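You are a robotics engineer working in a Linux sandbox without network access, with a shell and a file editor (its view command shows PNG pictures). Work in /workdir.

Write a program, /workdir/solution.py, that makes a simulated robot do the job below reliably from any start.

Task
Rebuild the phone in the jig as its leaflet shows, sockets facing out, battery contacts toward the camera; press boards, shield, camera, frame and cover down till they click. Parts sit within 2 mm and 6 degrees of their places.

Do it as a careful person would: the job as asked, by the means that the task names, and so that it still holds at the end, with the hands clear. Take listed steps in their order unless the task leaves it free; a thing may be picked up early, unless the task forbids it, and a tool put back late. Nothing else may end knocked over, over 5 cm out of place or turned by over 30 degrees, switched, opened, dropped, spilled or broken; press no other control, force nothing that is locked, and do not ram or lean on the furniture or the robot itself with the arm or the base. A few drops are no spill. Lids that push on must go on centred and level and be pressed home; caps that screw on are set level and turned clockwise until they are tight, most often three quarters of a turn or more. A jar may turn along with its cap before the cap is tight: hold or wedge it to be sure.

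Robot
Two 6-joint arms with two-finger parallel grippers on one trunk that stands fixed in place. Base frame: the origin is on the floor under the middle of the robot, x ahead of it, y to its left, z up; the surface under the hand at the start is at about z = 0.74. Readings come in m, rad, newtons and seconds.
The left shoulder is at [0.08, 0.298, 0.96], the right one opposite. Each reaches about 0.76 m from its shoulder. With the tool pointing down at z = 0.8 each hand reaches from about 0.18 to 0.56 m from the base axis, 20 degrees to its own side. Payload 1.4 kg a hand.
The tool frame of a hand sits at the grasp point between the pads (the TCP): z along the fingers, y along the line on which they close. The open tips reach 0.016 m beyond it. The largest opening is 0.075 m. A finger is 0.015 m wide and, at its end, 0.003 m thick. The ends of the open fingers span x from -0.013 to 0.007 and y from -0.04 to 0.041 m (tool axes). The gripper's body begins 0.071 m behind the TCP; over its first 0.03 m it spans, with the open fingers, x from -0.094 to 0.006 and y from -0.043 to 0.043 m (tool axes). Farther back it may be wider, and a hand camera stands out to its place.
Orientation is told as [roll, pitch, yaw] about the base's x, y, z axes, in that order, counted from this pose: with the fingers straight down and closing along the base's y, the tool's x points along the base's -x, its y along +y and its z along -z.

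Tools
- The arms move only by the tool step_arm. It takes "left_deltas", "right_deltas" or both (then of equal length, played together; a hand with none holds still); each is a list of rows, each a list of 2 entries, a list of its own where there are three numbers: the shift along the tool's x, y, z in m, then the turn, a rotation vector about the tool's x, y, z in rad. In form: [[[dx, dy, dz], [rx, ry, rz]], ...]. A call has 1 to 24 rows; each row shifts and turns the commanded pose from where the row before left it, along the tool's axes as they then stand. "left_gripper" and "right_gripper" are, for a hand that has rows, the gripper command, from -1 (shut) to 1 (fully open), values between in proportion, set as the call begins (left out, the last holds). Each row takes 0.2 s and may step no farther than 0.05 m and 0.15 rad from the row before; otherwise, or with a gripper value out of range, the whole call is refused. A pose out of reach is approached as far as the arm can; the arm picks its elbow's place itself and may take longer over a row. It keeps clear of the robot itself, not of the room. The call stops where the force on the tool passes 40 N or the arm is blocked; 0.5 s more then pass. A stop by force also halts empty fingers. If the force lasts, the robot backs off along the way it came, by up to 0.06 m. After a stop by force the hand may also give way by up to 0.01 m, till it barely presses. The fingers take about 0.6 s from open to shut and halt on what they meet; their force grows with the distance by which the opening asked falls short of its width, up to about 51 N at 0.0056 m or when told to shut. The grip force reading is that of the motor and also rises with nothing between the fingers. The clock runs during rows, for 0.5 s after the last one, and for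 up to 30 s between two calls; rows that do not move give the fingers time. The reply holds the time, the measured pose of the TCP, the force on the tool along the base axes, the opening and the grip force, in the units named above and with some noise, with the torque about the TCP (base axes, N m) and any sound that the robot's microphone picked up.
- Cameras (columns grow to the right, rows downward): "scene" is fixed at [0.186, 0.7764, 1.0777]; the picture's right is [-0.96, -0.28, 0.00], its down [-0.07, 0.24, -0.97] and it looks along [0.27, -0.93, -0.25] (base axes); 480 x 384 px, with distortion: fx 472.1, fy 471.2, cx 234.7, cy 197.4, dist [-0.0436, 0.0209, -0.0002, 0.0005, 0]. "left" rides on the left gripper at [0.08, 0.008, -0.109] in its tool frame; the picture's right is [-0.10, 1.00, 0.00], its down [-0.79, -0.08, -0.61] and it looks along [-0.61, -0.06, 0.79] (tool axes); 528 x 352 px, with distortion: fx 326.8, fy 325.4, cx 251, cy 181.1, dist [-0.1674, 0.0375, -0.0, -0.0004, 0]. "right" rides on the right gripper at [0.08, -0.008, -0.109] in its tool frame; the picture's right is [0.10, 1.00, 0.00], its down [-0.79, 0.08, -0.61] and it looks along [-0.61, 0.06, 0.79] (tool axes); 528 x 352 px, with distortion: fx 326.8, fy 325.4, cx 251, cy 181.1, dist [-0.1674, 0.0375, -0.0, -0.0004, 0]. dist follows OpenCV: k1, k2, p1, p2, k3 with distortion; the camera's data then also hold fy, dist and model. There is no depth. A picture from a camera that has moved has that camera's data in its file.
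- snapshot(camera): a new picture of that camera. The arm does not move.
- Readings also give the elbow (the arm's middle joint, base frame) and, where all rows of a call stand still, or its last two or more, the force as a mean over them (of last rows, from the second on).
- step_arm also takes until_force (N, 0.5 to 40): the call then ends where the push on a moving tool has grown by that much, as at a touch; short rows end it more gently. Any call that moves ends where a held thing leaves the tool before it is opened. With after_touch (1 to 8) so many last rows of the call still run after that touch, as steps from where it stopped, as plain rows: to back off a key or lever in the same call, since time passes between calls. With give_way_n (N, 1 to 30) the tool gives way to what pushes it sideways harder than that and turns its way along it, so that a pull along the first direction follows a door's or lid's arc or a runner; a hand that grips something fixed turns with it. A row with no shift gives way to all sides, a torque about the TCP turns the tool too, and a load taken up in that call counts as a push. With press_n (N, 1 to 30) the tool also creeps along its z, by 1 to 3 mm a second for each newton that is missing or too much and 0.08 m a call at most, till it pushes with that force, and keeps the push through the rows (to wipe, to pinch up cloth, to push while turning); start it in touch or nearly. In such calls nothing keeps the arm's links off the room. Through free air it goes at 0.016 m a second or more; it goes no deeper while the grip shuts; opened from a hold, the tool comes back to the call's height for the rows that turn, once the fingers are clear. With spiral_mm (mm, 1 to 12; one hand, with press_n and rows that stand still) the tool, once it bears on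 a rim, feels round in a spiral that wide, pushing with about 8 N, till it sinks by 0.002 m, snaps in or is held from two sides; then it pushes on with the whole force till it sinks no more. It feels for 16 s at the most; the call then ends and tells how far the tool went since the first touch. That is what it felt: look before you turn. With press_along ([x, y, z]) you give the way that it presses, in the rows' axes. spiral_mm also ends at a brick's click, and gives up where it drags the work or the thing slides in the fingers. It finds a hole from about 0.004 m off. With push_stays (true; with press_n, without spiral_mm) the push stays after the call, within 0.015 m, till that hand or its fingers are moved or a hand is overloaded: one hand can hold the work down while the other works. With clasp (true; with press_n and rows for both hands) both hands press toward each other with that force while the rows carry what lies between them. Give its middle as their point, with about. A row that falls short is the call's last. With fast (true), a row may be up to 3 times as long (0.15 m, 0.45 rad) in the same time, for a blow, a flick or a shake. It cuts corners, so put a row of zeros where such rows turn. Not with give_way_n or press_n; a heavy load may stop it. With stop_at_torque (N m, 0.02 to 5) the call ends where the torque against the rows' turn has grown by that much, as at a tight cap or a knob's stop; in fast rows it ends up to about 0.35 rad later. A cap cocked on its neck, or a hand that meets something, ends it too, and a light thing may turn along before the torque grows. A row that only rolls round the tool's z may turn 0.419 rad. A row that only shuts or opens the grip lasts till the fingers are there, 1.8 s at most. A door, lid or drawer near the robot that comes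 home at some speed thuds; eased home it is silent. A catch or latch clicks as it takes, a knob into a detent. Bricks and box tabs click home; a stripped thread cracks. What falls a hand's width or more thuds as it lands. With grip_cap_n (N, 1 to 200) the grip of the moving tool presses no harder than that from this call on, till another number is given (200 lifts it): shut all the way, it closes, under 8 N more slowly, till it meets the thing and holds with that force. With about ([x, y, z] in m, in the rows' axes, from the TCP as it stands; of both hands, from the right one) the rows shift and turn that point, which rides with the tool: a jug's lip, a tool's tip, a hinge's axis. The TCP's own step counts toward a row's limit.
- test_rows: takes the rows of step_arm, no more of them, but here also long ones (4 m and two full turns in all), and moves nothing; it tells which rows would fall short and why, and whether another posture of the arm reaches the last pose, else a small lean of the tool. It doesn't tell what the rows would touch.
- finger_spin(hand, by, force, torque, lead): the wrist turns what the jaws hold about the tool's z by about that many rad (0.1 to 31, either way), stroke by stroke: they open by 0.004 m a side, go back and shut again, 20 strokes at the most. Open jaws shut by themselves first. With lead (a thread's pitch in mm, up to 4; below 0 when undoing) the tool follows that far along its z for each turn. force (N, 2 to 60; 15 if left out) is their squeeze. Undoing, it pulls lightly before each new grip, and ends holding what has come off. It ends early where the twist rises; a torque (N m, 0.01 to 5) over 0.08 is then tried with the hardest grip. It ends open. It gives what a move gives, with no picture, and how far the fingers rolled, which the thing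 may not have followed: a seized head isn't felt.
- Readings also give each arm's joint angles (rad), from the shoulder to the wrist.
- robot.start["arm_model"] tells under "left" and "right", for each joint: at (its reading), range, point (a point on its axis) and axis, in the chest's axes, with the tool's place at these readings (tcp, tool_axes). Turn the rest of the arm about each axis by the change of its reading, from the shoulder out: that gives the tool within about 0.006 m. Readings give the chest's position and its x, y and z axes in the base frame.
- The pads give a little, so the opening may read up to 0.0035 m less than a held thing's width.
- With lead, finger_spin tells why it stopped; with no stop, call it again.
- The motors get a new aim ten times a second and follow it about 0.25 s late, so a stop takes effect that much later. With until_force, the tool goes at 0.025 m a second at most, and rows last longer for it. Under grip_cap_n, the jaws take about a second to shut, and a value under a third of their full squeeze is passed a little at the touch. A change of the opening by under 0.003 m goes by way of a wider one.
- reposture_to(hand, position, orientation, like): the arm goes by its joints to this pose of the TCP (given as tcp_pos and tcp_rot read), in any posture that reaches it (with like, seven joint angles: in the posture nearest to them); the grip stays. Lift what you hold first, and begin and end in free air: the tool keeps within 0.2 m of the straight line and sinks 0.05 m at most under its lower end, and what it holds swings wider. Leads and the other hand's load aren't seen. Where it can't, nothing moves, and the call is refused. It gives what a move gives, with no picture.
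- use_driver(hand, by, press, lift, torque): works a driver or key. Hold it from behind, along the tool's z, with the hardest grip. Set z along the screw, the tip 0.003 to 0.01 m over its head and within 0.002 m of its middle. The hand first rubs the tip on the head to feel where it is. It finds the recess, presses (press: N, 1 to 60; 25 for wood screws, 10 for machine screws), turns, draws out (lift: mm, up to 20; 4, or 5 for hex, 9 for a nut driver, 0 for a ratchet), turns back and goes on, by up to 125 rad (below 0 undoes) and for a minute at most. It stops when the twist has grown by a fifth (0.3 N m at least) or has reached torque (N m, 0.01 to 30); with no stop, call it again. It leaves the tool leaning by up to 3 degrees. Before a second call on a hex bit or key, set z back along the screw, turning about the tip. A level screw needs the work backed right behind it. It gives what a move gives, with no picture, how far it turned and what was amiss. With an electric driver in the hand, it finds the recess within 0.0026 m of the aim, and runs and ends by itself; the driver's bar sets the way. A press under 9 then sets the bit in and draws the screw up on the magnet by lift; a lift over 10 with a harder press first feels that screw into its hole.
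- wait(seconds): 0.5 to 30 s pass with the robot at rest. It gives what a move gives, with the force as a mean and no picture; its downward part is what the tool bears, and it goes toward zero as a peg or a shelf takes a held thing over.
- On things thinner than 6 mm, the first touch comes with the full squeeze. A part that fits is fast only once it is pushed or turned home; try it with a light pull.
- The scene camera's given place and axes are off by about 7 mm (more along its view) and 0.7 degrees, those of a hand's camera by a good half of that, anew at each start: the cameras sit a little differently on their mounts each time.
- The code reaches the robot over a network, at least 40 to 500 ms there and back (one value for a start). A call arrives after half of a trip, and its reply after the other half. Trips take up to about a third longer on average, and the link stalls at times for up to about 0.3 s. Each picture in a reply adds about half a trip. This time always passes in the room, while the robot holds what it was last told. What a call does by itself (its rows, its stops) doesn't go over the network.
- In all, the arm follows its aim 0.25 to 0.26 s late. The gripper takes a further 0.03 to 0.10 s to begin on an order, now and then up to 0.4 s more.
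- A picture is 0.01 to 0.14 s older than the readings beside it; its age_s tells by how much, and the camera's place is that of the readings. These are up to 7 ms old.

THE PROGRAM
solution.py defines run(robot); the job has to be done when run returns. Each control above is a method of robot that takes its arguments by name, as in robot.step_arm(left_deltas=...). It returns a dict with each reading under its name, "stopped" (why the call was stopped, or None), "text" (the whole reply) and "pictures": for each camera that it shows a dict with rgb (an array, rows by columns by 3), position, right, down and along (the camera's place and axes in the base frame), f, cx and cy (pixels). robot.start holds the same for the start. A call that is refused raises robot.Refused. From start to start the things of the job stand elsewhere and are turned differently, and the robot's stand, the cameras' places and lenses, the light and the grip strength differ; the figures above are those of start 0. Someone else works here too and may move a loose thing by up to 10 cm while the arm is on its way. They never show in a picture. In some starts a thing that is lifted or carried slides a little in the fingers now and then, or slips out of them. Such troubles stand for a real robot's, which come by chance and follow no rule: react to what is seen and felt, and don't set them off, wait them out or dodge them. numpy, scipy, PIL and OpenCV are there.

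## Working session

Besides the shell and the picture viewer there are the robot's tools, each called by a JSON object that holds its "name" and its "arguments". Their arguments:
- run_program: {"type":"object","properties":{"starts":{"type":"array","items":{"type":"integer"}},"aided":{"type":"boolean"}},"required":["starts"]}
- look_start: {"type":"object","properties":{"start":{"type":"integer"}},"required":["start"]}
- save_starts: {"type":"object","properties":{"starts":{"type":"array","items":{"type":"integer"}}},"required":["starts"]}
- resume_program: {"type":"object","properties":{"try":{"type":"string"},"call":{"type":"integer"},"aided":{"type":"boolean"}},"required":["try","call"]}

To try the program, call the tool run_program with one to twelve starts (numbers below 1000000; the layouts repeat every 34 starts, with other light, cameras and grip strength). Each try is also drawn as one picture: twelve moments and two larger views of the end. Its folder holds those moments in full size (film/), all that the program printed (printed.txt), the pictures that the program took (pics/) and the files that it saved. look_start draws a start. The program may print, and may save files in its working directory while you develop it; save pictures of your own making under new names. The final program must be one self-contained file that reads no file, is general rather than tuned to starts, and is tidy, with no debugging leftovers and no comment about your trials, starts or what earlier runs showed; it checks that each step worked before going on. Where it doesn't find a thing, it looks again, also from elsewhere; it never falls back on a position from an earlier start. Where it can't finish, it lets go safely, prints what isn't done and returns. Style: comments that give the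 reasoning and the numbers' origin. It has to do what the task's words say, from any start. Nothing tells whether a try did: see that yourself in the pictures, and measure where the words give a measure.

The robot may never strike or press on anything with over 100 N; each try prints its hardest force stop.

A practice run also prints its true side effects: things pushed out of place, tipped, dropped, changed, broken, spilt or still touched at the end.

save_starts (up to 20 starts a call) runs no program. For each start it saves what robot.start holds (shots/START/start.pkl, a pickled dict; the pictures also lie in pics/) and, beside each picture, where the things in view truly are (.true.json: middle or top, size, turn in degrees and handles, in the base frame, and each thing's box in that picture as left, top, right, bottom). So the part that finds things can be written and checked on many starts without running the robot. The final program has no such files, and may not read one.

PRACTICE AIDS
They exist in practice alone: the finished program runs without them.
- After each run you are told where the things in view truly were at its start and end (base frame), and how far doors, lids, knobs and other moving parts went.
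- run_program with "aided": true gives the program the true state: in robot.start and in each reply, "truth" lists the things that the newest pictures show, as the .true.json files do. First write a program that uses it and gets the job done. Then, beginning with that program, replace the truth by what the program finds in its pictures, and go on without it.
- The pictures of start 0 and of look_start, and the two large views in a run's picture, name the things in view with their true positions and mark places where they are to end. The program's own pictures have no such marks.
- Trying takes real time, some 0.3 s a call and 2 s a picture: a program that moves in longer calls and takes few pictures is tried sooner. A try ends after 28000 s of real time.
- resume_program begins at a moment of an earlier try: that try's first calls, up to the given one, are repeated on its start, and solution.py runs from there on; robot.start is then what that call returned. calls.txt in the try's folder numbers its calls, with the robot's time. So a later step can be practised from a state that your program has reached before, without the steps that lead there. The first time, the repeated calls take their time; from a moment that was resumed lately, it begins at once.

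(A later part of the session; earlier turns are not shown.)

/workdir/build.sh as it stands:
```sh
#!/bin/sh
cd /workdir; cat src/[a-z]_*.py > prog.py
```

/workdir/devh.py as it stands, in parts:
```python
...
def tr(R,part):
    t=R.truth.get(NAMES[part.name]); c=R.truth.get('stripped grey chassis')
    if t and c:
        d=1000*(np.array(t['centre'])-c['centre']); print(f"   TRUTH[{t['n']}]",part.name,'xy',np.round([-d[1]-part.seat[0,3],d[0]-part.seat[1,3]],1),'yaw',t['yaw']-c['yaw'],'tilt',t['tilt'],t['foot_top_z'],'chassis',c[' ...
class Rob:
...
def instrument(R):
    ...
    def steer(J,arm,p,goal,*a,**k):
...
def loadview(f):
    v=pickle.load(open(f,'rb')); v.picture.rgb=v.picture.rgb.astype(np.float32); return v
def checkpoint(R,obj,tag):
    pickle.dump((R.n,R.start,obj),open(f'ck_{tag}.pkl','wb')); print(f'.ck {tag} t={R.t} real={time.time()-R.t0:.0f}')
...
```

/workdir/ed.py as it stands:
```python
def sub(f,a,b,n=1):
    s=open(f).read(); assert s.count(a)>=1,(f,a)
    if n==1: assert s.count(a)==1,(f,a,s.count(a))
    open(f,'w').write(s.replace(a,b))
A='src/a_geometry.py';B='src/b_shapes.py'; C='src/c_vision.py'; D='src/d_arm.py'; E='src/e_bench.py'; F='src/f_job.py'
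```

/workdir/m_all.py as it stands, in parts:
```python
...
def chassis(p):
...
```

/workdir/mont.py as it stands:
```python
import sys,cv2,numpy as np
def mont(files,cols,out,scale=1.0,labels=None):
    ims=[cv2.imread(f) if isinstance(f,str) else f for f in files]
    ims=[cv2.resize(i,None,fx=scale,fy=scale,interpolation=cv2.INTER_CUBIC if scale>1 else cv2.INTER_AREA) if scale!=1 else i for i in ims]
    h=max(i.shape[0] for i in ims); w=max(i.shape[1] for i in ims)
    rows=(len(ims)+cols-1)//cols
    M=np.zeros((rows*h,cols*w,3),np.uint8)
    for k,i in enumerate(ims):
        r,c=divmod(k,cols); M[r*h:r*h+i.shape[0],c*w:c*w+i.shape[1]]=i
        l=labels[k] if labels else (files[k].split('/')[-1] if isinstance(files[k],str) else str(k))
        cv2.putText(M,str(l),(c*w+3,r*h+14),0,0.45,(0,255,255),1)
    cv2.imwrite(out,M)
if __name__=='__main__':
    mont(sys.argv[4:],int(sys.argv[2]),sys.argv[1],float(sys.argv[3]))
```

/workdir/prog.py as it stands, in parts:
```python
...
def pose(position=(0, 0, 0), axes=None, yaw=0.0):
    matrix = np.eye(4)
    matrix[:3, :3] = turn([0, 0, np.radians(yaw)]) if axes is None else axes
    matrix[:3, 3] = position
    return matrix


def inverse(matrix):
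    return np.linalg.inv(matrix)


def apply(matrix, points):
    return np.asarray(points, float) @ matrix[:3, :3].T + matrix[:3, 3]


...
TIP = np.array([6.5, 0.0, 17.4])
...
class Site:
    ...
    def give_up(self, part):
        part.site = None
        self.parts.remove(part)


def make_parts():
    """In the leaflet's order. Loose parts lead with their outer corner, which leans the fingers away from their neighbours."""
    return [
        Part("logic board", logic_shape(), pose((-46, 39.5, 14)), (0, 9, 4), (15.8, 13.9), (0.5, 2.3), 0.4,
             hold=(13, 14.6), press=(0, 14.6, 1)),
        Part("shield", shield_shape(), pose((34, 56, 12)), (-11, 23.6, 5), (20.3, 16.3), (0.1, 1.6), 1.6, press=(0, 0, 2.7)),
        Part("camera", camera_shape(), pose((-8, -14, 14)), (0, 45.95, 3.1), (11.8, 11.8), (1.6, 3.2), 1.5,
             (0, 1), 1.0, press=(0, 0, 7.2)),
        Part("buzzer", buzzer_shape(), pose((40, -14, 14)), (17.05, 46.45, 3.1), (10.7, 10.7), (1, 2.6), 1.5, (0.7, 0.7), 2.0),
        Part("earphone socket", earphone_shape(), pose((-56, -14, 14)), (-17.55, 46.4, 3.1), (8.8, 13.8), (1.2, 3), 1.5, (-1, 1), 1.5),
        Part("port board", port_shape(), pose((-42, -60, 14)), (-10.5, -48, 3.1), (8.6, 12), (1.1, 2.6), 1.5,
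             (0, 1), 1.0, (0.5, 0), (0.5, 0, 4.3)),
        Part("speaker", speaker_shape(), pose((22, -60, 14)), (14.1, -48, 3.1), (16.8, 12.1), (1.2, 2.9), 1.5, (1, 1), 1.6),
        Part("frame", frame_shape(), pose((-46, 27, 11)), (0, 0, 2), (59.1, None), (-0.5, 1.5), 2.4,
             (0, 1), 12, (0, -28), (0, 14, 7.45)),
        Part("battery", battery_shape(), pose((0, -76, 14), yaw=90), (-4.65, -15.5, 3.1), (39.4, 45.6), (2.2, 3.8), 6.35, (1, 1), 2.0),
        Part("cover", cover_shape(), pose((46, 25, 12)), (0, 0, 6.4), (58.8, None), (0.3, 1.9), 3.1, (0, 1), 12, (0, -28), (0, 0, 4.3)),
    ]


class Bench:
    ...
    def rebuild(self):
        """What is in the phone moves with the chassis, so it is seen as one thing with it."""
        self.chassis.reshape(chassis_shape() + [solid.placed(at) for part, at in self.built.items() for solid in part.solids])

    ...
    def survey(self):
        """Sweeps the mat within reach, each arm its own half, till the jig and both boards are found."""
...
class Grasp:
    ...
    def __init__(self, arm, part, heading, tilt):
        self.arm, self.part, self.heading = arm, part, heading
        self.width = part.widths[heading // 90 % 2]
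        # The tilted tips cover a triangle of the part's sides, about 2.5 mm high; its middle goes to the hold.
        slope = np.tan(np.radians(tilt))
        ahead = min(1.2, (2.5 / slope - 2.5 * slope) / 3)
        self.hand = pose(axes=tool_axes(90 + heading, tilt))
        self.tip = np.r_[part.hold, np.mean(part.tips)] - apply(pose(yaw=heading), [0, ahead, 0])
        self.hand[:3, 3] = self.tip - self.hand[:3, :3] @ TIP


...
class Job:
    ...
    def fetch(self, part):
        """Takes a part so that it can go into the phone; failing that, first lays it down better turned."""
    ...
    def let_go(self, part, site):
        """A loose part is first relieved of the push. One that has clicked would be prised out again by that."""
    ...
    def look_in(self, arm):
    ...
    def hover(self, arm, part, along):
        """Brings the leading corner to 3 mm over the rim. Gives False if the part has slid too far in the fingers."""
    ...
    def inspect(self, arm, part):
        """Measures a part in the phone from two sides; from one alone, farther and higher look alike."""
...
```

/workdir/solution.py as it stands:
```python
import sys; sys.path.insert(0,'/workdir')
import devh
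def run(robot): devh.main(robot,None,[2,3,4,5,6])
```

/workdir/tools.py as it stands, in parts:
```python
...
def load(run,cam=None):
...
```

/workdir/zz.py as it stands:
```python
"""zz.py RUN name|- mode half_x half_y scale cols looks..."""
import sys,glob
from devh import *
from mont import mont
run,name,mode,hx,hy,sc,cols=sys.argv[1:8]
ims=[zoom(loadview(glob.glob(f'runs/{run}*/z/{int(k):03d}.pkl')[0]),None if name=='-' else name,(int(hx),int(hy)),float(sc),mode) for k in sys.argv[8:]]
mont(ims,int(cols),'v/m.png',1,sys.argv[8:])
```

View /workdir/v/m.png

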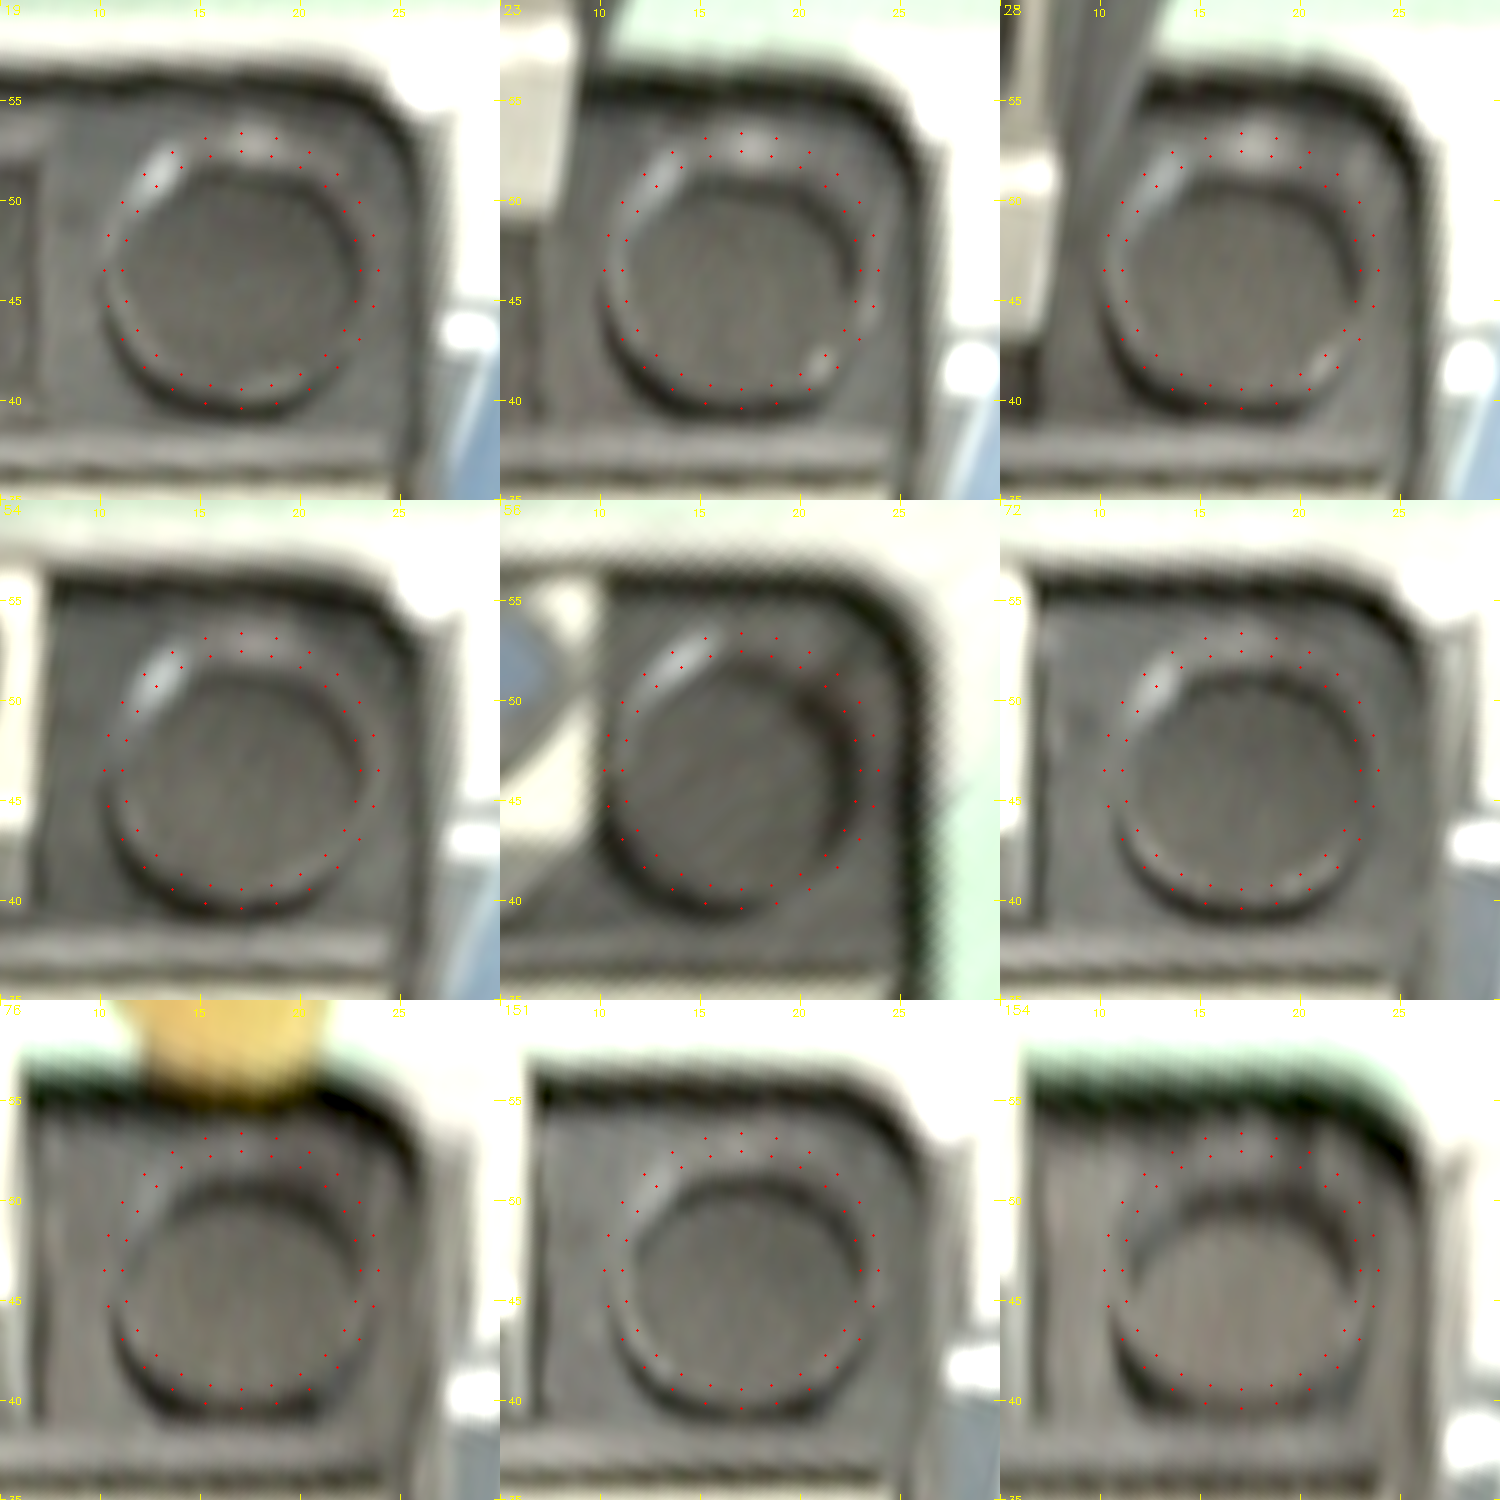

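```bash
cd /workdir; grep -h "TRUTH.*\(buzzer\|earph\|speaker\)" runs/*/printed.txt | cut -c1-120; grep -l -i "buzzer" runs/*/printed.txt; python3 - <<'EOF'
import json
for t in json.load(open('shots/0/pics/000_left.true.json')) if isinstance(json.load(open('shots/0/pics/000_left.true.json')),list) else json.load(open('shots/0/pics/000_left.true.json')).values():
    print(t)
EOF
```

```text
   TRUTH buzzer [0.57, 0.029, 0.772] -90.0 0 [0.769, 0.774] chassis [0.523, 0.048, 0.767] -90.0
   TRUTH buzzer [0.577, 0.026, 0.772] -90.0 2 [0.769, 0.774] chassis [0.523, 0.048, 0.767] -90.0
   TRUTH buzzer [0.573, 0.03, 0.772] -99.0 1 [0.769, 0.774] chassis [0.523, 0.048, 0.767] -90.0
   TRUTH earphone socket [0.569, 0.064, 0.772] -90.0 1 [0.769, 0.774] chassis [0.523, 0.048, 0.767] -90.0
   TRUTH earphone socket [0.575, 0.061, 0.772] -89.0 7 [0.769, 0.776] chassis [0.523, 0.048, 0.767] -90.0
   TRUTH earphone socket [0.575, 0.062, 0.772] -88.0 1 [0.769, 0.774] chassis [0.523, 0.048, 0.767] -90.0
   TRUTH speaker [0.475, 0.033, 0.773] -90.0 1 [0.77, 0.775] chassis [0.523, 0.048, 0.767] -90.0
   TRUTH speaker [0.477, 0.033, 0.772] -90.0 3 [0.769, 0.775] chassis [0.523, 0.048, 0.767] -90.0
   TRUTH speaker [0.474, 0.035, 0.77] -90.0 0 [0.767, 0.772] chassis [0.523, 0.048, 0.767] -90.0
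   TRUTH buzzer [0.568, 0.031, 0.773] -90.0 11 [0.769, 0.776] chassis [0.523, 0.048, 0.767] -90.0
   TRUTH buzzer [0.569, 0.03, 0.772] -91.0 11 [0.768, 0.775] chassis [0.523, 0.048, 0.767] -90.0
   TRUTH buzzer [0.569, 0.031, 0.77] -92.0 4 [0.768, 0.773] chassis [0.523, 0.048, 0.767] -90.0
   TRUTH earphone socket [0.57, 0.067, 0.775] -90.0 12 [0.771, 0.779] chassis [0.523, 0.048, 0.767] -90.0
   TRUTH earphone socket [0.569, 0.064, 0.772] -91.0 13 [0.768, 0.776] chassis [0.523, 0.048, 0.767] -90.0
   TRUTH earphone socket [0.569, 0.064, 0.771] -90.0 14 [0.767, 0.774] chassis [0.523, 0.048, 0.767] -90.0
   TRUTH speaker [0.476, 0.034, 0.775] -90.0 10 [0.771, 0.779] chassis [0.523, 0.048, 0.767] -90.0
   TRUTH speaker [0.476, 0.033, 0.771] -90.0 10 [0.767, 0.775] chassis [0.523, 0.048, 0.767] -90.0
   TRUTH speaker [0.475, 0.034, 0.77] -90.0 0 [0.767, 0.772] chassis [0.523, 0.048, 0.767] -90.0
   TRUTH[245] buzzer xy [-0.1 -0.5] yaw -6.0 tilt 7 [0.767, 0.774] chassis [0.523, -0.002, 0.767] -90.0
   TRUTH[286] earphone socket xy [ 0.6 -0.4] yaw -11.0 tilt 13 [0.767, 0.774] chassis [0.523, -0.002, 0.767] -90.0
   TRUTH[382] speaker xy [-0.1  1. ] yaw -1.0 tilt 8 [0.769, 0.776] chassis [0.521, -0.002, 0.768] -90.0
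   TRUTH[410] speaker xy [-0.1 -0. ] yaw 0.0 tilt 0 [0.767, 0.772] chassis [0.523, -0.002, 0.767] -90.0
   TRUTH[96] buzzer xy [-0.1  0.5] yaw 14.0 tilt 7 [0.767, 0.773] chassis [0.523, 0.048, 0.767] -90.0
   TRUTH[132] buzzer xy [-0.1 -0.5] yaw 14.0 tilt 6 [0.767, 0.773] chassis [0.523, 0.048, 0.767] -90.0
   TRUTH[207] buzzer xy [-0.1  0.5] yaw 11.0 tilt 7 [0.767, 0.773] chassis [0.523, 0.048, 0.767] -90.0
   TRUTH[241] buzzer xy [-0.1 -0.5] yaw 10.0 tilt 7 [0.767, 0.773] chassis [0.523, 0.048, 0.767] -90.0
   TRUTH[315] buzzer xy [-2.1 -0.5] yaw -2.0 tilt 18 [0.767, 0.776] chassis [0.523, 0.048, 0.767] -90.0
   TRUTH[347] buzzer xy [-2.1 -0.5] yaw -8.0 tilt 17 [0.767, 0.775] chassis [0.523, 0.048, 0.767] -90.0
   TRUTH[426] buzzer xy [-0.1  0.5] yaw -13.0 tilt 8 [0.767, 0.773] chassis [0.523, 0.048, 0.767] -90.0
   TRUTH[461] buzzer xy [-0.1 -0.5] yaw -12.0 tilt 7 [0.767, 0.773] chassis [0.523, 0.048, 0.767] -90.0
   TRUTH[484] buzzer xy [-1.1 -4.5] yaw 18.0 tilt 8 [0.768, 0.775] chassis [0.523, 0.048, 0.767] -90.0
runs/004_start0/printed.txt
runs/014_start0/printed.txt
runs/017_start0/printed.txt
runs/021_start41/printed.txt
runs/022_start41/printed.txt
runs/025_start41/printed.txt
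runs/030_start34/printed.txt
0.0
[{'name': 'blue earphone socket', 'centre': [0.48, 0.293, 0.756], 'size': [0.009, 0.014, 0.005], 'yaw': -121.0, 'tilt': 0, 'foot_top_z': [0.754, 0.759], 'box': [276, 183, 285, 194]}, {'name': 'round gold buzzer motor', 'centre': [0.431, 0.211, 0.756], 'size': [0.011, 0.011, 0.005], 'yaw': -121.0, 'tilt': 0, 'foot_top_z': [0.754, 0.759], 'box': [213, 160, 221, 168]}, {'name': 'black ringer speaker', 'centre': [0.4, 0.25, 0.756], 'size': [0.017, 0.012, 0.005], 'yaw': -121.0, 'tilt': 0, 'foot_top_z': [0.754, 0.759], 'box': [236, 134, 251, 149]}, {'name': 'slim black battery', 'centre': [0.437, -0.091, 0.757], 'size': [0.04, 0.046, 0.006], 'yaw': -30.0, 'tilt': 0, 'foot_top_z': [0.754, 0.76], 'box': [16, 167, 45, 197]}, {'name': 'teal logic board', 'centre': [0.521, 0.257, 0.756], 'size': [0.049, 0.054, 0.004], 'yaw': -121.0, 'tilt': 0, 'foot_top_z': [0.754, 0.758], 'box': [236, 192, 271, 228]}, {'name': 'silver shield cover', 'centre': [0.494, 0.18, 0.753], 'size': [0.02, 0.016, 0.003], 'yaw': -121.0, 'tilt': 0, 'foot_top_z': [0.752, 0.755], 'box': [196, 193, 212, 206]}, {'name': 'square camera module', 'centre': [0.455, 0.252, 0.758], 'size': [0.012, 0.012, 0.008], 'yaw': -121.0, 'tilt': 0, 'foot_top_z': [0.754, 0.762], 'box': [244, 171, 255, 182]}, {'name': 'green port board', 'centre': [0.433, 0.305, 0.756], 'size': [0.024, 0.012, 0.005], 'yaw': -121.0, 'tilt': 0, 'foot_top_z': [0.754, 0.759], 'box': [277, 153, 297, 167]}, {'name': 'white middle frame', 'centre': [0.549, -0.102, 0.755], 'size': [0.059, 0.119, 0.008], 'yaw': -120.0, 'tilt': 0, 'foot_top_z': [0.751, 0.759], 'box': [39, 205, 76, 259]}, {'name': 'red back cover', 'centre': [0.502, -0.181, 0.755], 'size': [0.059, 0.119, 0.005], 'yaw': -120.0, 'tilt': 0, 'foot_top_z': [0.752, 0.757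], 'box': [-11, 186, 24, 241]}, {'name': 'white parts board', 'centre': [0.463, 0.238, 0.747], 'size': [0.17, 0.17, 0.014], 'yaw': -121.0, 'tilt': 0, 'foot_top_z': [0.74, 0.754], 'box': [171, 104, 321, 232]}, {'name': 'cracked display', 'centre': [0.453, 0.453, 0.756], 'size': [0.034, 0.042, 0.004], 'yaw': -90.0, 'tilt': 0, 'foot_top_z': [0.754, 0.758], 'box': [380, 150, 409, 179]}, {'name': 'black spares board', 'centre': [0.453, 0.453, 0.747], 'size': [0.08, 0.08, 0.014], 'yaw': -90.0, 'tilt': 0, 'foot_top_z': [0.74, 0.754], 'box': [361, 131, 423, 185]}, {'name': 'grey parts board', 'centre': [0.503, -0.129, 0.749], 'size': [0.17, 0.2, 0.018], 'yaw': -120.0, 'tilt': 0, 'foot_top_z': [0.74, 0.758], 'box': [-14, 145, 88, 259]}, {'name': 'stripped grey chassis', 'centre': [0.523, 0.048, 0.767], 'size': [0.055, 0.115, 0.006], 'yaw': -90.0, 'tilt': 0, 'foot_top_z': [0.764, 0.77], 'box': [97, 194, 130, 220]}, {'name': 'red scrap tray', 'centre': [0.578, 0.438, 0.75], 'size': [0.11, 0.09, 0.02], 'yaw': -90.0, 'tilt': 0, 'foot_top_z': [0.74, 0.76], 'box': [394, 203, 412, 217]}]
```

```bash
cd /workdir; cat > exp11.py <<'EOF'
from devh import *
def run(robot):
    R=Rob(robot); instrument(R); J=Job(R)
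    try:
        J.bench.survey()
        for i,tips in ((3,(2.0,3.0)),(4,(2.2,3.2))):
            p=J.bench.parts[i]; p.tips=tips; p.lead=np.zeros(2); p.way=p.lead; p.corner=np.eye(4); p.rise=0
            print('=====',p.name)
            J.fetch(p); arm=J.grasp.arm
            checkpoint(R,J,f'{R.n}')
            J.hover(arm,p,0)
            J.steer(arm,p,pose([0,0,-1]),10); J.look_in(arm); tr(R,p)
            for d in ((1,0),(0,1),(-1,0),(0,-1),(1,0),(0,1),(-1,0),(0,-1),(0,0)):
                print('dir',d)
                J.steer(arm,p,pose([1.3*d[0],1.3*d[1],-1.2]),5,3.0); J.look_in(arm); tr(R,p)
            J.let_go(p,J.jig); J.inspect(arm,p)
            J.jig.give_up(p); J.bench.built[p]=inverse(J.chassis.pose)@p.pose; J.bench.rebuild()
    except Exception: traceback.print_exc(file=sys.stdout)
    print(f'END calls {R.n} real {time.time()-R.t0:.0f}'); print('\n'*3000)
EOF
printf "import sys; sys.path.insert(0,'/workdir')\nfrom exp11 import run\n" > solution.py; python3 -c "import solution"
```

```text
(no output)
```

{"name": "run_program", "arguments": {"starts": [34], "aided": true}}

```text
start 34: the program ran to its end; ended at 56 s after 53 calls; force stops 0; side effects: none; picture: runs/031_start34/film.png
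truly, at the start (base frame, m): blue earphone socket middle [0.48, 0.293, 0.756], turned -121.0 degrees; round gold buzzer motor middle [0.431, 0.211, 0.756], turned -121.0 degrees; black ringer speaker middle [0.4, 0.25, 0.756], turned -121.0 degrees; slim black battery middle [0.437, -0.091, 0.757], turned -30.0 degrees; teal logic board middle [0.521, 0.257, 0.756], turned -121.0 degrees; silver shield cover middle [0.494, 0.18, 0.753], turned -121.0 degrees; square camera module middle [0.455, 0.252, 0.758], turned -121.0 degrees; green port board middle [0.433, 0.305, 0.756], turned -121.0 degrees; white middle frame middle [0.549, -0.102, 0.755], turned -120.0 degrees; red back cover middle [0.502, -0.181, 0.755], turned -120.0 degrees; white parts board middle [0.463, 0.238, 0.747], turned -121.0 degrees; cracked display middle [0.453, 0.453, 0.756], turned -90.0 degrees; black spares board middle [0.453, 0.453, 0.747], turned -90.0 degrees; stripped grey chassis middle [0.523, 0.048, 0.767], turned -90.0 degrees; grey parts board middle [0.503, -0.129, 0.749], turned -120.0 degrees; red scrap tray middle [0.578, 0.438, 0.75], turned -90.0 degrees
truly, at the end (base frame, m): blue earphone socket middle [0.48, 0.293, 0.756], turned -121.0 degrees; round gold buzzer motor middle [0.471, 0.187, 0.748], turned 166.0 degrees; black ringer speaker middle [0.4, 0.25, 0.756], turned -121.0 degrees; slim black battery middle [0.437, -0.091, 0.757], turned -30.0 degrees; teal logic board middle [0.521, 0.257, 0.756], turned -121.0 degrees; silver shield cover middle [0.494, 0.18, 0.753], turned -121.0 degrees; square camera module middle [0.455, 0.252, 0.758], turned -121.0 degrees; green port board middle [0.433, 0.305, 0.756], turned -121.0 degrees; white middle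 frame middle [0.549, -0.102, 0.755], turned -120.0 degrees; red back cover middle [0.502, -0.181, 0.755], turned -120.0 degrees; white parts board middle [0.463, 0.238, 0.747], turned -121.0 degrees; stripped grey chassis middle [0.523, 0.048, 0.767], turned -90.0 degrees; cracked display middle [0.453, 0.453, 0.756], turned -90.0 degrees; black spares board middle [0.453, 0.453, 0.747], turned -90.0 degrees; red scrap tray middle [0.578, 0.438, 0.75], turned -90.0 degrees; grey parts board middle [0.503, -0.129, 0.749], turned -120.0 degrees
```

```bash
cd /workdir; grep -v '^$\|^ look\|creep\|weigh' runs/031*/printed.txt | cut -c1-230
```

```text
 sight[3] left jig True (array([532.,  41., 764.]), -89.3)
 sight[3] left white board True (array([452., 234., 740.]), -119.6)
 sight[3] left grey board True (array([ 500., -132.,  740.]), -118.5)
===== buzzer
pick[3] buzzer left 0 30
Traceback (most recent call last):
  File "/workdir/exp11.py", line 9, in run
    J.fetch(p); arm=J.grasp.arm
    ~~~~~~~^^^
  File "/workdir/prog.py", line 1252, in fetch
    return self.pick(grasp)
           ~~~~~~~~~^^^^^^^
  File "/workdir/devh.py", line 92, in g
    r=f(self,*a,**k)
  File "/workdir/prog.py", line 1306, in pick
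    self.look_at(arm, part)
    ~~~~~~~~~~~~^^^^^^^^^^^
  File "/workdir/prog.py", line 1278, in look_at
    raise Trouble(f"the {part.name} is not where it was")
prog.Trouble: the buzzer is not where it was
END calls 53 real 76
```

```bash
cd /workdir; grep -v '^$' runs/031*/printed.txt | cut -c1-230 | head -40; ls runs/031*/z; python3 zz.py 031 - p 30 24 7 4 $(ls runs/031*/z | sed 's/.pkl//' | tail -8)
```

```text
 sight[3] left jig True (array([532.,  41., 764.]), -89.3)
 sight[3] left white board True (array([452., 234., 740.]), -119.6)
 sight[3] left grey board True (array([ 500., -132.,  740.]), -118.5)
===== buzzer
pick[3] buzzer left 0 30
 look[5] l 0.2s q0.72 d [ 1.5 -3.9 -1.4  0.5  0.   0.4] whi0.76 log0.66 shi0.66 cam0.64 buz0.72 ear0.80 fin0.61
  creep[8] (-2.1 5.2 12.8) (-0.8 -0.2 2.9) (-1.0 -0.4 0.9) rot [-0.1 -0.1  0.1]
 look[9] l 0.3s q0.70 d [ 0.5 -1.1  1.4 -0.1 -0.  -0.1] whi0.74 log0.53 shi0.80 cam0.63 buz0.77 ear0.80 por0.66 spe0.84 fin0.62
  creep[11] (-0.3 0.7 9.6) (-0.1 -0.1 3.5) (0.2 -0.9 0.2) rot [-0.6  0.3 -0.3]
 look[12] l 0.2s q0.67 d [ 0.3  0.5 -0.1  0.   0.   0.1] whi0.64 log0.56 shi0.77 cam0.64 buz0.73 ear0.81 por0.63 spe0.83 fin0.63
 look[14] l 0.2s q0.66 d [ 0.1  0.  -0.   0.  -0.  -0. ] whi0.62 log0.56 shi0.74 cam0.65 buz0.71 ear0.81 por0.62 spe0.82 fin0.76
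  creep[25] (-0.4 -0.6 -0.9) (-0.1 -0.5 -0.8) (-0.1 -0.5 -0.9) (0.5 -0.3 -0.7) (0.5 -0.4 -0.9) (0.4 -0.4 -0.9) (0.6 -0.3 -0.7) (0.5 -0.7 -0.6) (0.1 -0.7 -0.5) (-0.3 -0.9 -0.6) (-0.0 -0.8 -0.6) rot [-0.5 -0.1  0.2]
 look[26] l 0.2s q0.66 d [-0.1  0.2 -0.5  0.1  0.  -0. ] whi0.62 log0.56 shi0.74 cam0.64 buz0.77 ear0.80 por0.61 spe0.82 fin0.65
  creep[32] (-0.1 -1.0 -1.0) (-0.3 -0.8 -0.8) (0.2 0.7 -0.4) (0.2 0.7 -0.4) (0.0 0.1 -0.4) (-0.1 0.0 -0.4) (-0.1 0.1 -0.2) rot [-0.2 -0.1  0. ]
 look[33] l 0.2s q0.67 d [-0.   0.1 -0.4  0.   0.1 -0. ] whi0.64 log0.57 shi0.67 cam0.64 buz0.75 ear0.83 por0.63 spe0.81 fin0.65
  creep[38] (-0.1 0.1 -0.5) (-0.1 0.2 -0.5) (-0.1 0.2 -0.4) (0.3 -0.5 -0.4) (0.4 -0.3 -0.4) (0.4 -0.4 0.3) rot [-0.4 -0.3 -0.2]
 look[39] l 0.2s q0.66 d [-0.1  0.4 -0.2  0.1  0.   0.1] whi0.63 log0.57 shi0.73 cam0.64 buz0.75 ear0.81 por0.62 spe0.82 fin0.64
 look[41] l 0.9s q0.65 d [ 0.   0.2 -0.2  0.1  0.   0.1] whi0.64 log0.57 shi0.76 cam0.65 buz0.25 ear0.81 por0.61 spe0.82 fin0.73
  creep[51] (-0.1 -0.5 0.6) (-0.1 -0.5 0.5) (-0.2 -0.3 0.8) (-0.1 -0.3 0.8) (-0.2 -0.2 0.9) (-1.4 1.0 0.8) (-1.1 0.8 0.8) (-1.1 0.9 0.9) (-0.4 1.1 0.9) (-0.0 -0.2 -0.1) rot [-0.3 -0.1  0. ]
 look[52] l 0.9s q0.65 d [-0.1 -0.1  0.2  0.  -0.1 -0.1] whi0.65 log0.58 shi0.70 cam0.65 buz0.18 ear0.82 por0.64 spe0.82 fin0.64
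 look[53] l 0.9s q0.65 d [-0.1  0.   0.   0.  -0.  -0. ] whi0.64 log0.57 shi0.71 cam0.65 buz0.15 ear0.82 por0.62 spe0.82 fin0.64
Traceback (most recent call last):
  File "/workdir/exp11.py", line 9, in run
    J.fetch(p); arm=J.grasp.arm
    ~~~~~~~^^^
  File "/workdir/prog.py", line 1252, in fetch
    return self.pick(grasp)
           ~~~~~~~~~^^^^^^^
  File "/workdir/devh.py", line 92, in g
    r=f(self,*a,**k)
  File "/workdir/prog.py", line 1306, in pick
    self.look_at(arm, part)
    ~~~~~~~~~~~~^^^^^^^^^^^
  File "/workdir/prog.py", line 1278, in look_at
    raise Trouble(f"the {part.name} is not where it was")
prog.Trouble: the buzzer is not where it was
END calls 53 real 76
005.pkl
009.pkl
012.pkl
014.pkl
026.pkl
033.pkl
039.pkl
041.pkl
052.pkl
053.pkl
```

View /workdir/v/m.png

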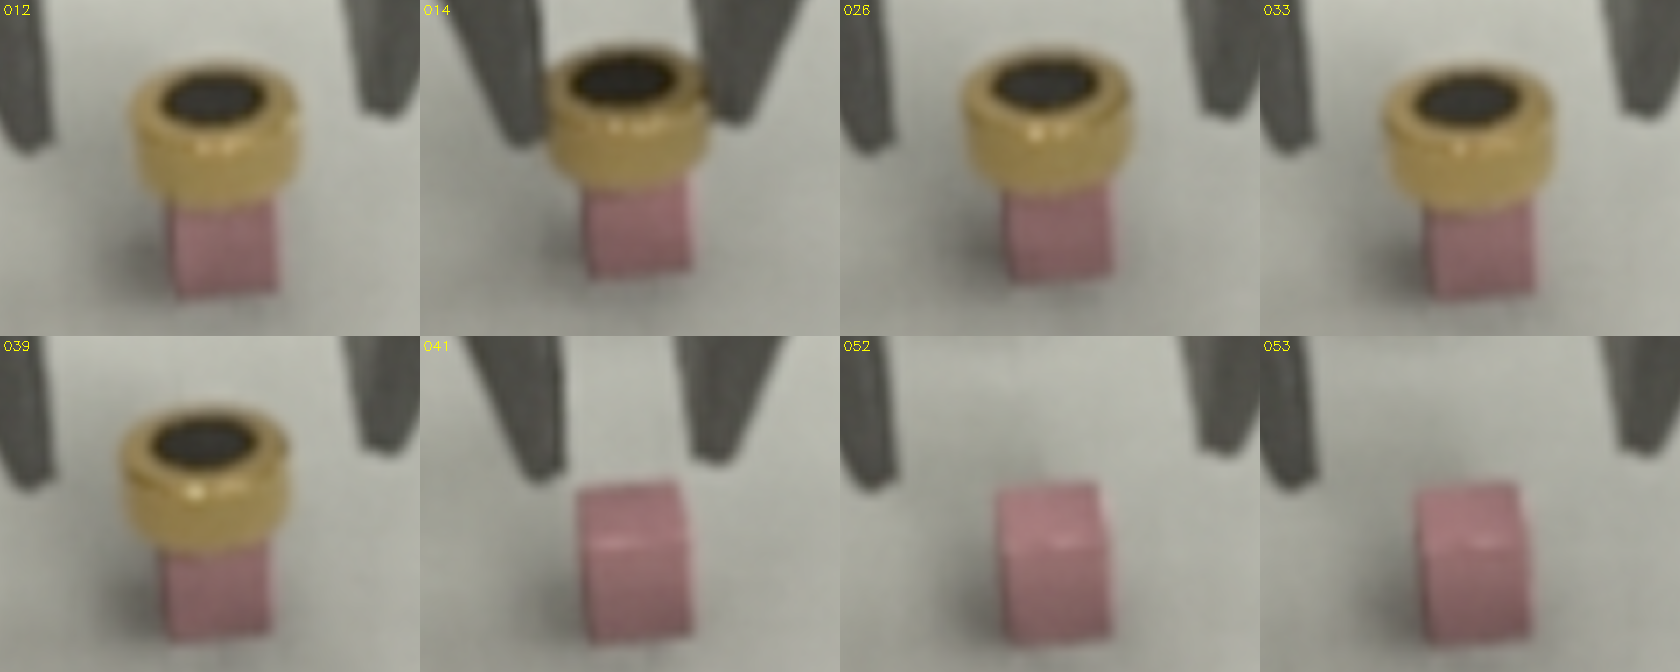

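```bash
cd /workdir; sed -i 's/((3,(2.0,3.0)),(4,(2.2,3.2)))/((3,(1.0,2.4)),(4,(1.3,2.9)))/' exp11.py
```

```text
(no output)
```

{"name": "run_program", "arguments": {"starts": [34], "aided": true}}

```text
start 34: the program ran to its end; ended at 31 s after 20 calls; force stops 0; side effects: none; picture: runs/032_start34/film.png
truly, at the start (base frame, m): blue earphone socket middle [0.48, 0.293, 0.756], turned -121.0 degrees; round gold buzzer motor middle [0.431, 0.211, 0.756], turned -121.0 degrees; black ringer speaker middle [0.4, 0.25, 0.756], turned -121.0 degrees; slim black battery middle [0.437, -0.091, 0.757], turned -30.0 degrees; teal logic board middle [0.521, 0.257, 0.756], turned -121.0 degrees; silver shield cover middle [0.494, 0.18, 0.753], turned -121.0 degrees; square camera module middle [0.455, 0.252, 0.758], turned -121.0 degrees; green port board middle [0.433, 0.305, 0.756], turned -121.0 degrees; white middle frame middle [0.549, -0.102, 0.755], turned -120.0 degrees; red back cover middle [0.502, -0.181, 0.755], turned -120.0 degrees; white parts board middle [0.463, 0.238, 0.747], turned -121.0 degrees; cracked display middle [0.453, 0.453, 0.756], turned -90.0 degrees; black spares board middle [0.453, 0.453, 0.747], turned -90.0 degrees; stripped grey chassis middle [0.523, 0.048, 0.767], turned -90.0 degrees; grey parts board middle [0.503, -0.129, 0.749], turned -120.0 degrees; red scrap tray middle [0.578, 0.438, 0.75], turned -90.0 degrees
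truly, at the end (base frame, m): blue earphone socket middle [0.48, 0.293, 0.756], turned -121.0 degrees; round gold buzzer motor middle [0.583, 0.112, 0.746], turned -73.0 degrees; black ringer speaker middle [0.4, 0.25, 0.756], turned -121.0 degrees; slim black battery middle [0.437, -0.091, 0.757], turned -30.0 degrees; teal logic board middle [0.521, 0.257, 0.756], turned -121.0 degrees; silver shield cover middle [0.494, 0.18, 0.753], turned -121.0 degrees; square camera module middle [0.455, 0.252, 0.758], turned -121.0 degrees; green port board middle [0.433, 0.305, 0.756], turned -121.0 degrees; white middle frame middle [0.549, -0.102, 0.755], turned -120.0 degrees; red back cover middle [0.502, -0.181, 0.755], turned -120.0 degrees; white parts board middle [0.463, 0.238, 0.747], turned -121.0 degrees; stripped grey chassis middle [0.523, 0.048, 0.767], turned -90.0 degrees; cracked display middle [0.453, 0.453, 0.756], turned -90.0 degrees; black spares board middle [0.453, 0.453, 0.747], turned -90.0 degrees; red scrap tray middle [0.578, 0.438, 0.75], turned -90.0 degrees; grey parts board middle [0.503, -0.129, 0.749], turned -120.0 degrees
```

```bash
cd /workdir; grep -v '^$\|^ look\|creep\|weigh' runs/032*/printed.txt | cut -c1-230
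```

```text
 sight[3] left jig True (array([532.,  42., 764.]), -89.4)
 sight[3] left white board True (array([452., 234., 740.]), -119.7)
 sight[3] left grey board True (array([ 500., -132.,  740.]), -118.5)
===== buzzer
pick[3] buzzer left 0 30
Traceback (most recent call last):
  File "/workdir/exp11.py", line 9, in run
    J.fetch(p); arm=J.grasp.arm
    ~~~~~~~^^^
  File "/workdir/prog.py", line 1252, in fetch
    return self.pick(grasp)
           ~~~~~~~~~^^^^^^^
  File "/workdir/devh.py", line 92, in g
    r=f(self,*a,**k)
  File "/workdir/prog.py", line 1306, in pick
    self.look_at(arm, part)
    ~~~~~~~~~~~~^^^^^^^^^^^
  File "/workdir/prog.py", line 1278, in look_at
    raise Trouble(f"the {part.name} is not where it was")
prog.Trouble: the buzzer is not where it was
END calls 20 real 47
```

```bash
cd /workdir; grep -v '^$' runs/032*/printed.txt | cut -c1-230 | head -20; python3 zz.py 032 - pd 24 20 7 2 $(ls runs/032*/z | sed 's/.pkl//' | tail -4); python3 - <<'EOF'
from devh import *
import glob
for run,ks in (('032',None),('031',(12,14,39)),('030',(67,69,146,148,267,269,364,366))):
    fs=sorted(glob.glob(f'runs/{run}*/z/*.pkl'))
    for f in fs:
        if ks and int(f[-7:-4]) not in ks: continue
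        v=loadview(f); d={t.name:a for t,a in v.placed}
        print(f, apply(inverse(d['buzzer'])@d['fingers'],TIP).round(2))
EOF
```

```text
 sight[3] left jig True (array([532.,  42., 764.]), -89.4)
 sight[3] left white board True (array([452., 234., 740.]), -119.7)
 sight[3] left grey board True (array([ 500., -132.,  740.]), -118.5)
===== buzzer
pick[3] buzzer left 0 30
 look[5] l 0.2s q0.72 d [ 1.5 -3.9 -1.9  0.5 -0.   0.4] whi0.76 log0.65 shi0.74 cam0.65 buz0.77 ear0.81 fin0.60
  creep[9] (-1.4 4.7 13.2) (-1.2 0.2 3.1) (-0.3 -2.3 -1.0) (-0.8 -1.8 -0.9) rot [-0.1 -0.1 -0.1]
 look[10] l 0.3s q0.68 d [ 0.9 -0.8  1.8 -0.1 -0.1 -0.1] whi0.70 log0.53 shi0.77 cam0.65 buz0.74 ear0.80 por0.63 spe0.84 fin0.62
  creep[13] (-0.6 -0.6 8.3) (-1.2 2.3 4.4) (-0.5 0.4 0.7) (-0.7 -0.5 0.1) rot [-0.1 -0.1 -0.1]
 look[14] l 0.2s q0.66 d [ 0.1  0.2 -0.   0.   0.   0.1] whi0.63 log0.55 shi0.80 cam0.62 buz0.76 ear0.82 por0.63 spe0.82 fin0.63
 look[16] l 0.9s q0.63 d [0.  0.2 0.1 0.1 0.  0. ] whi0.62 log0.55 shi0.70 cam0.63 buz0.20 ear0.81 por0.59 spe0.83 fin0.74
  creep[18] (-1.1 -2.5 -0.4) (-0.6 -0.4 0.2) rot [-0.3  0.1 -0.1]
 look[19] l 1.0s q0.64 d [-0.1  0.1 -0.1 -0.   0.   0. ] whi0.62 log0.56 shi0.76 cam0.65 buz0.20 ear0.80 por0.63 spe0.81 fin0.64
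 look[20] l 1.0s q0.64 d [-0.1  0.  -0.   0.   0.   0. ] whi0.63 log0.57 shi0.77 cam0.64 buz0.19 ear0.81 por0.62 spe0.81 fin0.64
Traceback (most recent call last):
  File "/workdir/exp11.py", line 9, in run
    J.fetch(p); arm=J.grasp.arm
    ~~~~~~~^^^
  File "/workdir/prog.py", line 1252, in fetch
    return self.pick(grasp)
runs/032_start34/z/005.pkl [ 6.08  1.74 42.45]
runs/032_start34/z/010.pkl [-0.59 -1.6   9.68]
runs/032_start34/z/014.pkl [-0.98 -1.65  1.71]
runs/032_start34/z/016.pkl [-1.5  -3.68  1.33]
runs/032_start34/z/019.pkl [-1.96 -1.83  1.82]
runs/032_start34/z/020.pkl [ 1.68 -2.3   1.79]
runs/031_start34/z/012.pkl [-0.56 -2.    2.55]
runs/031_start34/z/014.pkl [ 0.   -2.54  1.41]
runs/031_start34/z/039.pkl [ 0.12 -1.61  2.79]
runs/030_start34/z/067.pkl [-0.66 -0.31  1.93]
runs/030_start34/z/069.pkl [-0.07 -1.21  1.34]
runs/030_start34/z/146.pkl [ 0.35 -0.36  1.29]
runs/030_start34/z/148.pkl [ 0.78 -0.39  0.93]
runs/030_start34/z/267.pkl [0.06 0.56 1.63]
runs/030_start34/z/269.pkl [-0.35  0.19  1.38]
runs/030_start34/z/364.pkl [0.52 0.32 2.  ]
runs/030_start34/z/366.pkl [0.78 0.36 1.92]
```

View /workdir/v/m.png

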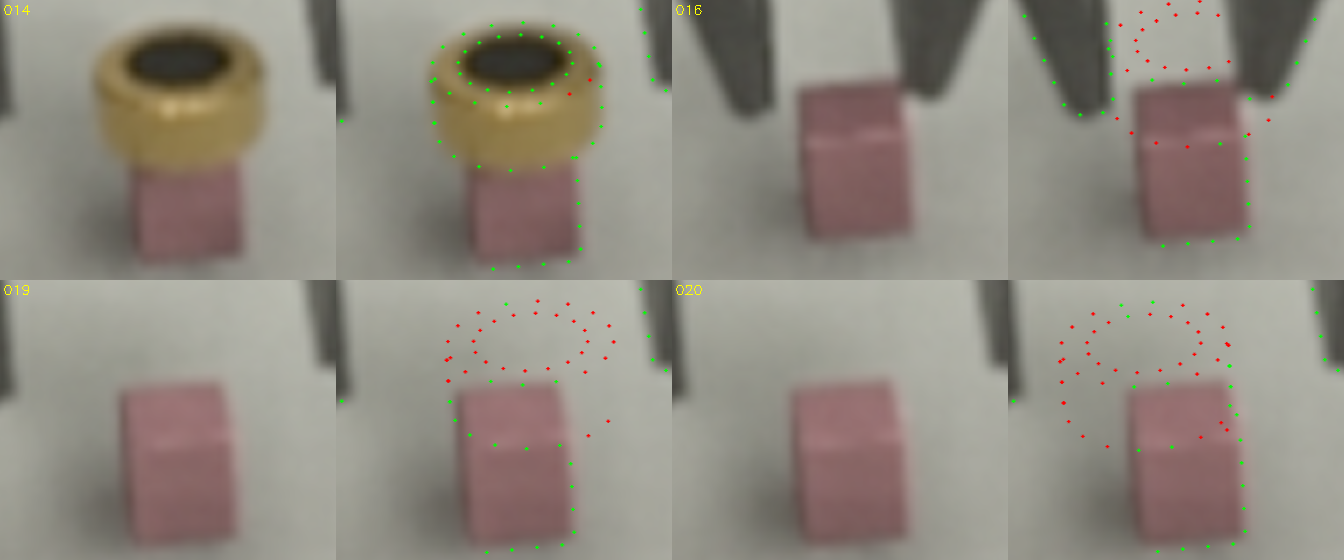

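```bash
cd /workdir; python3 - <<'EOF'
from ed import *
sub(F,'''        # The tilted tips cover a triangle of the part's sides, about 2.5 mm high; its middle goes to the hold.
        slope = np.tan(np.radians(tilt))
        ahead = min(1.2, (2.5 / slope - 2.5 * slope) / 3)
''','')
sub(F,'np.r_[part.hold, np.mean(part.tips)] - apply(pose(yaw=heading), [0, ahead, 0])','np.r_[part.hold, np.mean(part.tips)]')
sub(E,'(10.7, 10.7), (1, 2.6)','(10.7, 10.7), (0.6, 2.2)')
EOF
./build.sh; sed -i 's/((3,(1.0,2.4))/((3,(0.6,2.2))/' exp11.py
```

```text
(no output)
```

{"name": "run_program", "arguments": {"starts": [34], "aided": true}}

```text
start 34: the program ran to its end; ended at 194 s after 216 calls; force stops 0; side effects: none; picture: runs/033_start34/film.png
truly, at the start (base frame, m): blue earphone socket middle [0.48, 0.293, 0.756], turned -121.0 degrees; round gold buzzer motor middle [0.431, 0.211, 0.756], turned -121.0 degrees; black ringer speaker middle [0.4, 0.25, 0.756], turned -121.0 degrees; slim black battery middle [0.437, -0.091, 0.757], turned -30.0 degrees; teal logic board middle [0.521, 0.257, 0.756], turned -121.0 degrees; silver shield cover middle [0.494, 0.18, 0.753], turned -121.0 degrees; square camera module middle [0.455, 0.252, 0.758], turned -121.0 degrees; green port board middle [0.433, 0.305, 0.756], turned -121.0 degrees; white middle frame middle [0.549, -0.102, 0.755], turned -120.0 degrees; red back cover middle [0.502, -0.181, 0.755], turned -120.0 degrees; white parts board middle [0.463, 0.238, 0.747], turned -121.0 degrees; cracked display middle [0.453, 0.453, 0.756], turned -90.0 degrees; black spares board middle [0.453, 0.453, 0.747], turned -90.0 degrees; stripped grey chassis middle [0.523, 0.048, 0.767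], turned -90.0 degrees; grey parts board middle [0.503, -0.129, 0.749], turned -120.0 degrees; red scrap tray middle [0.578, 0.438, 0.75], turned -90.0 degrees
truly, at the end (base frame, m): blue earphone socket middle [0.57, 0.065, 0.77], turned -90.0 degrees; round gold buzzer motor middle [0.57, 0.031, 0.77], turned -90.0 degrees; black ringer speaker middle [0.4, 0.25, 0.756], turned -121.0 degrees; slim black battery middle [0.437, -0.091, 0.757], turned -30.0 degrees; teal logic board middle [0.521, 0.257, 0.756], turned -121.0 degrees; silver shield cover middle [0.494, 0.18, 0.753], turned -121.0 degrees; square camera module middle [0.455, 0.252, 0.758], turned -121.0 degrees; green port board middle [0.433, 0.305, 0.756], turned -121.0 degrees; white middle frame middle [0.549, -0.102, 0.755], turned -120.0 degrees; red back cover middle [0.502, -0.181, 0.755], turned -120.0 degrees; stripped grey chassis middle [0.523, 0.048, 0.767], turned -90.0 degrees; white parts board middle [0.463, 0.238, 0.747], turned -121.0 degrees; grey parts board middle [0.503, -0.129, 0.749], turned -120.0 degrees; phone rebuild leaflet middle [0.782, -0.071, 0.873], turned -96.0 degrees; red scrap tray middle [0.578, 0.438, 0.75], turned -90.0 degrees; cracked display middle [0.453, 0.453, 0.756], turned -90.0 degrees
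```

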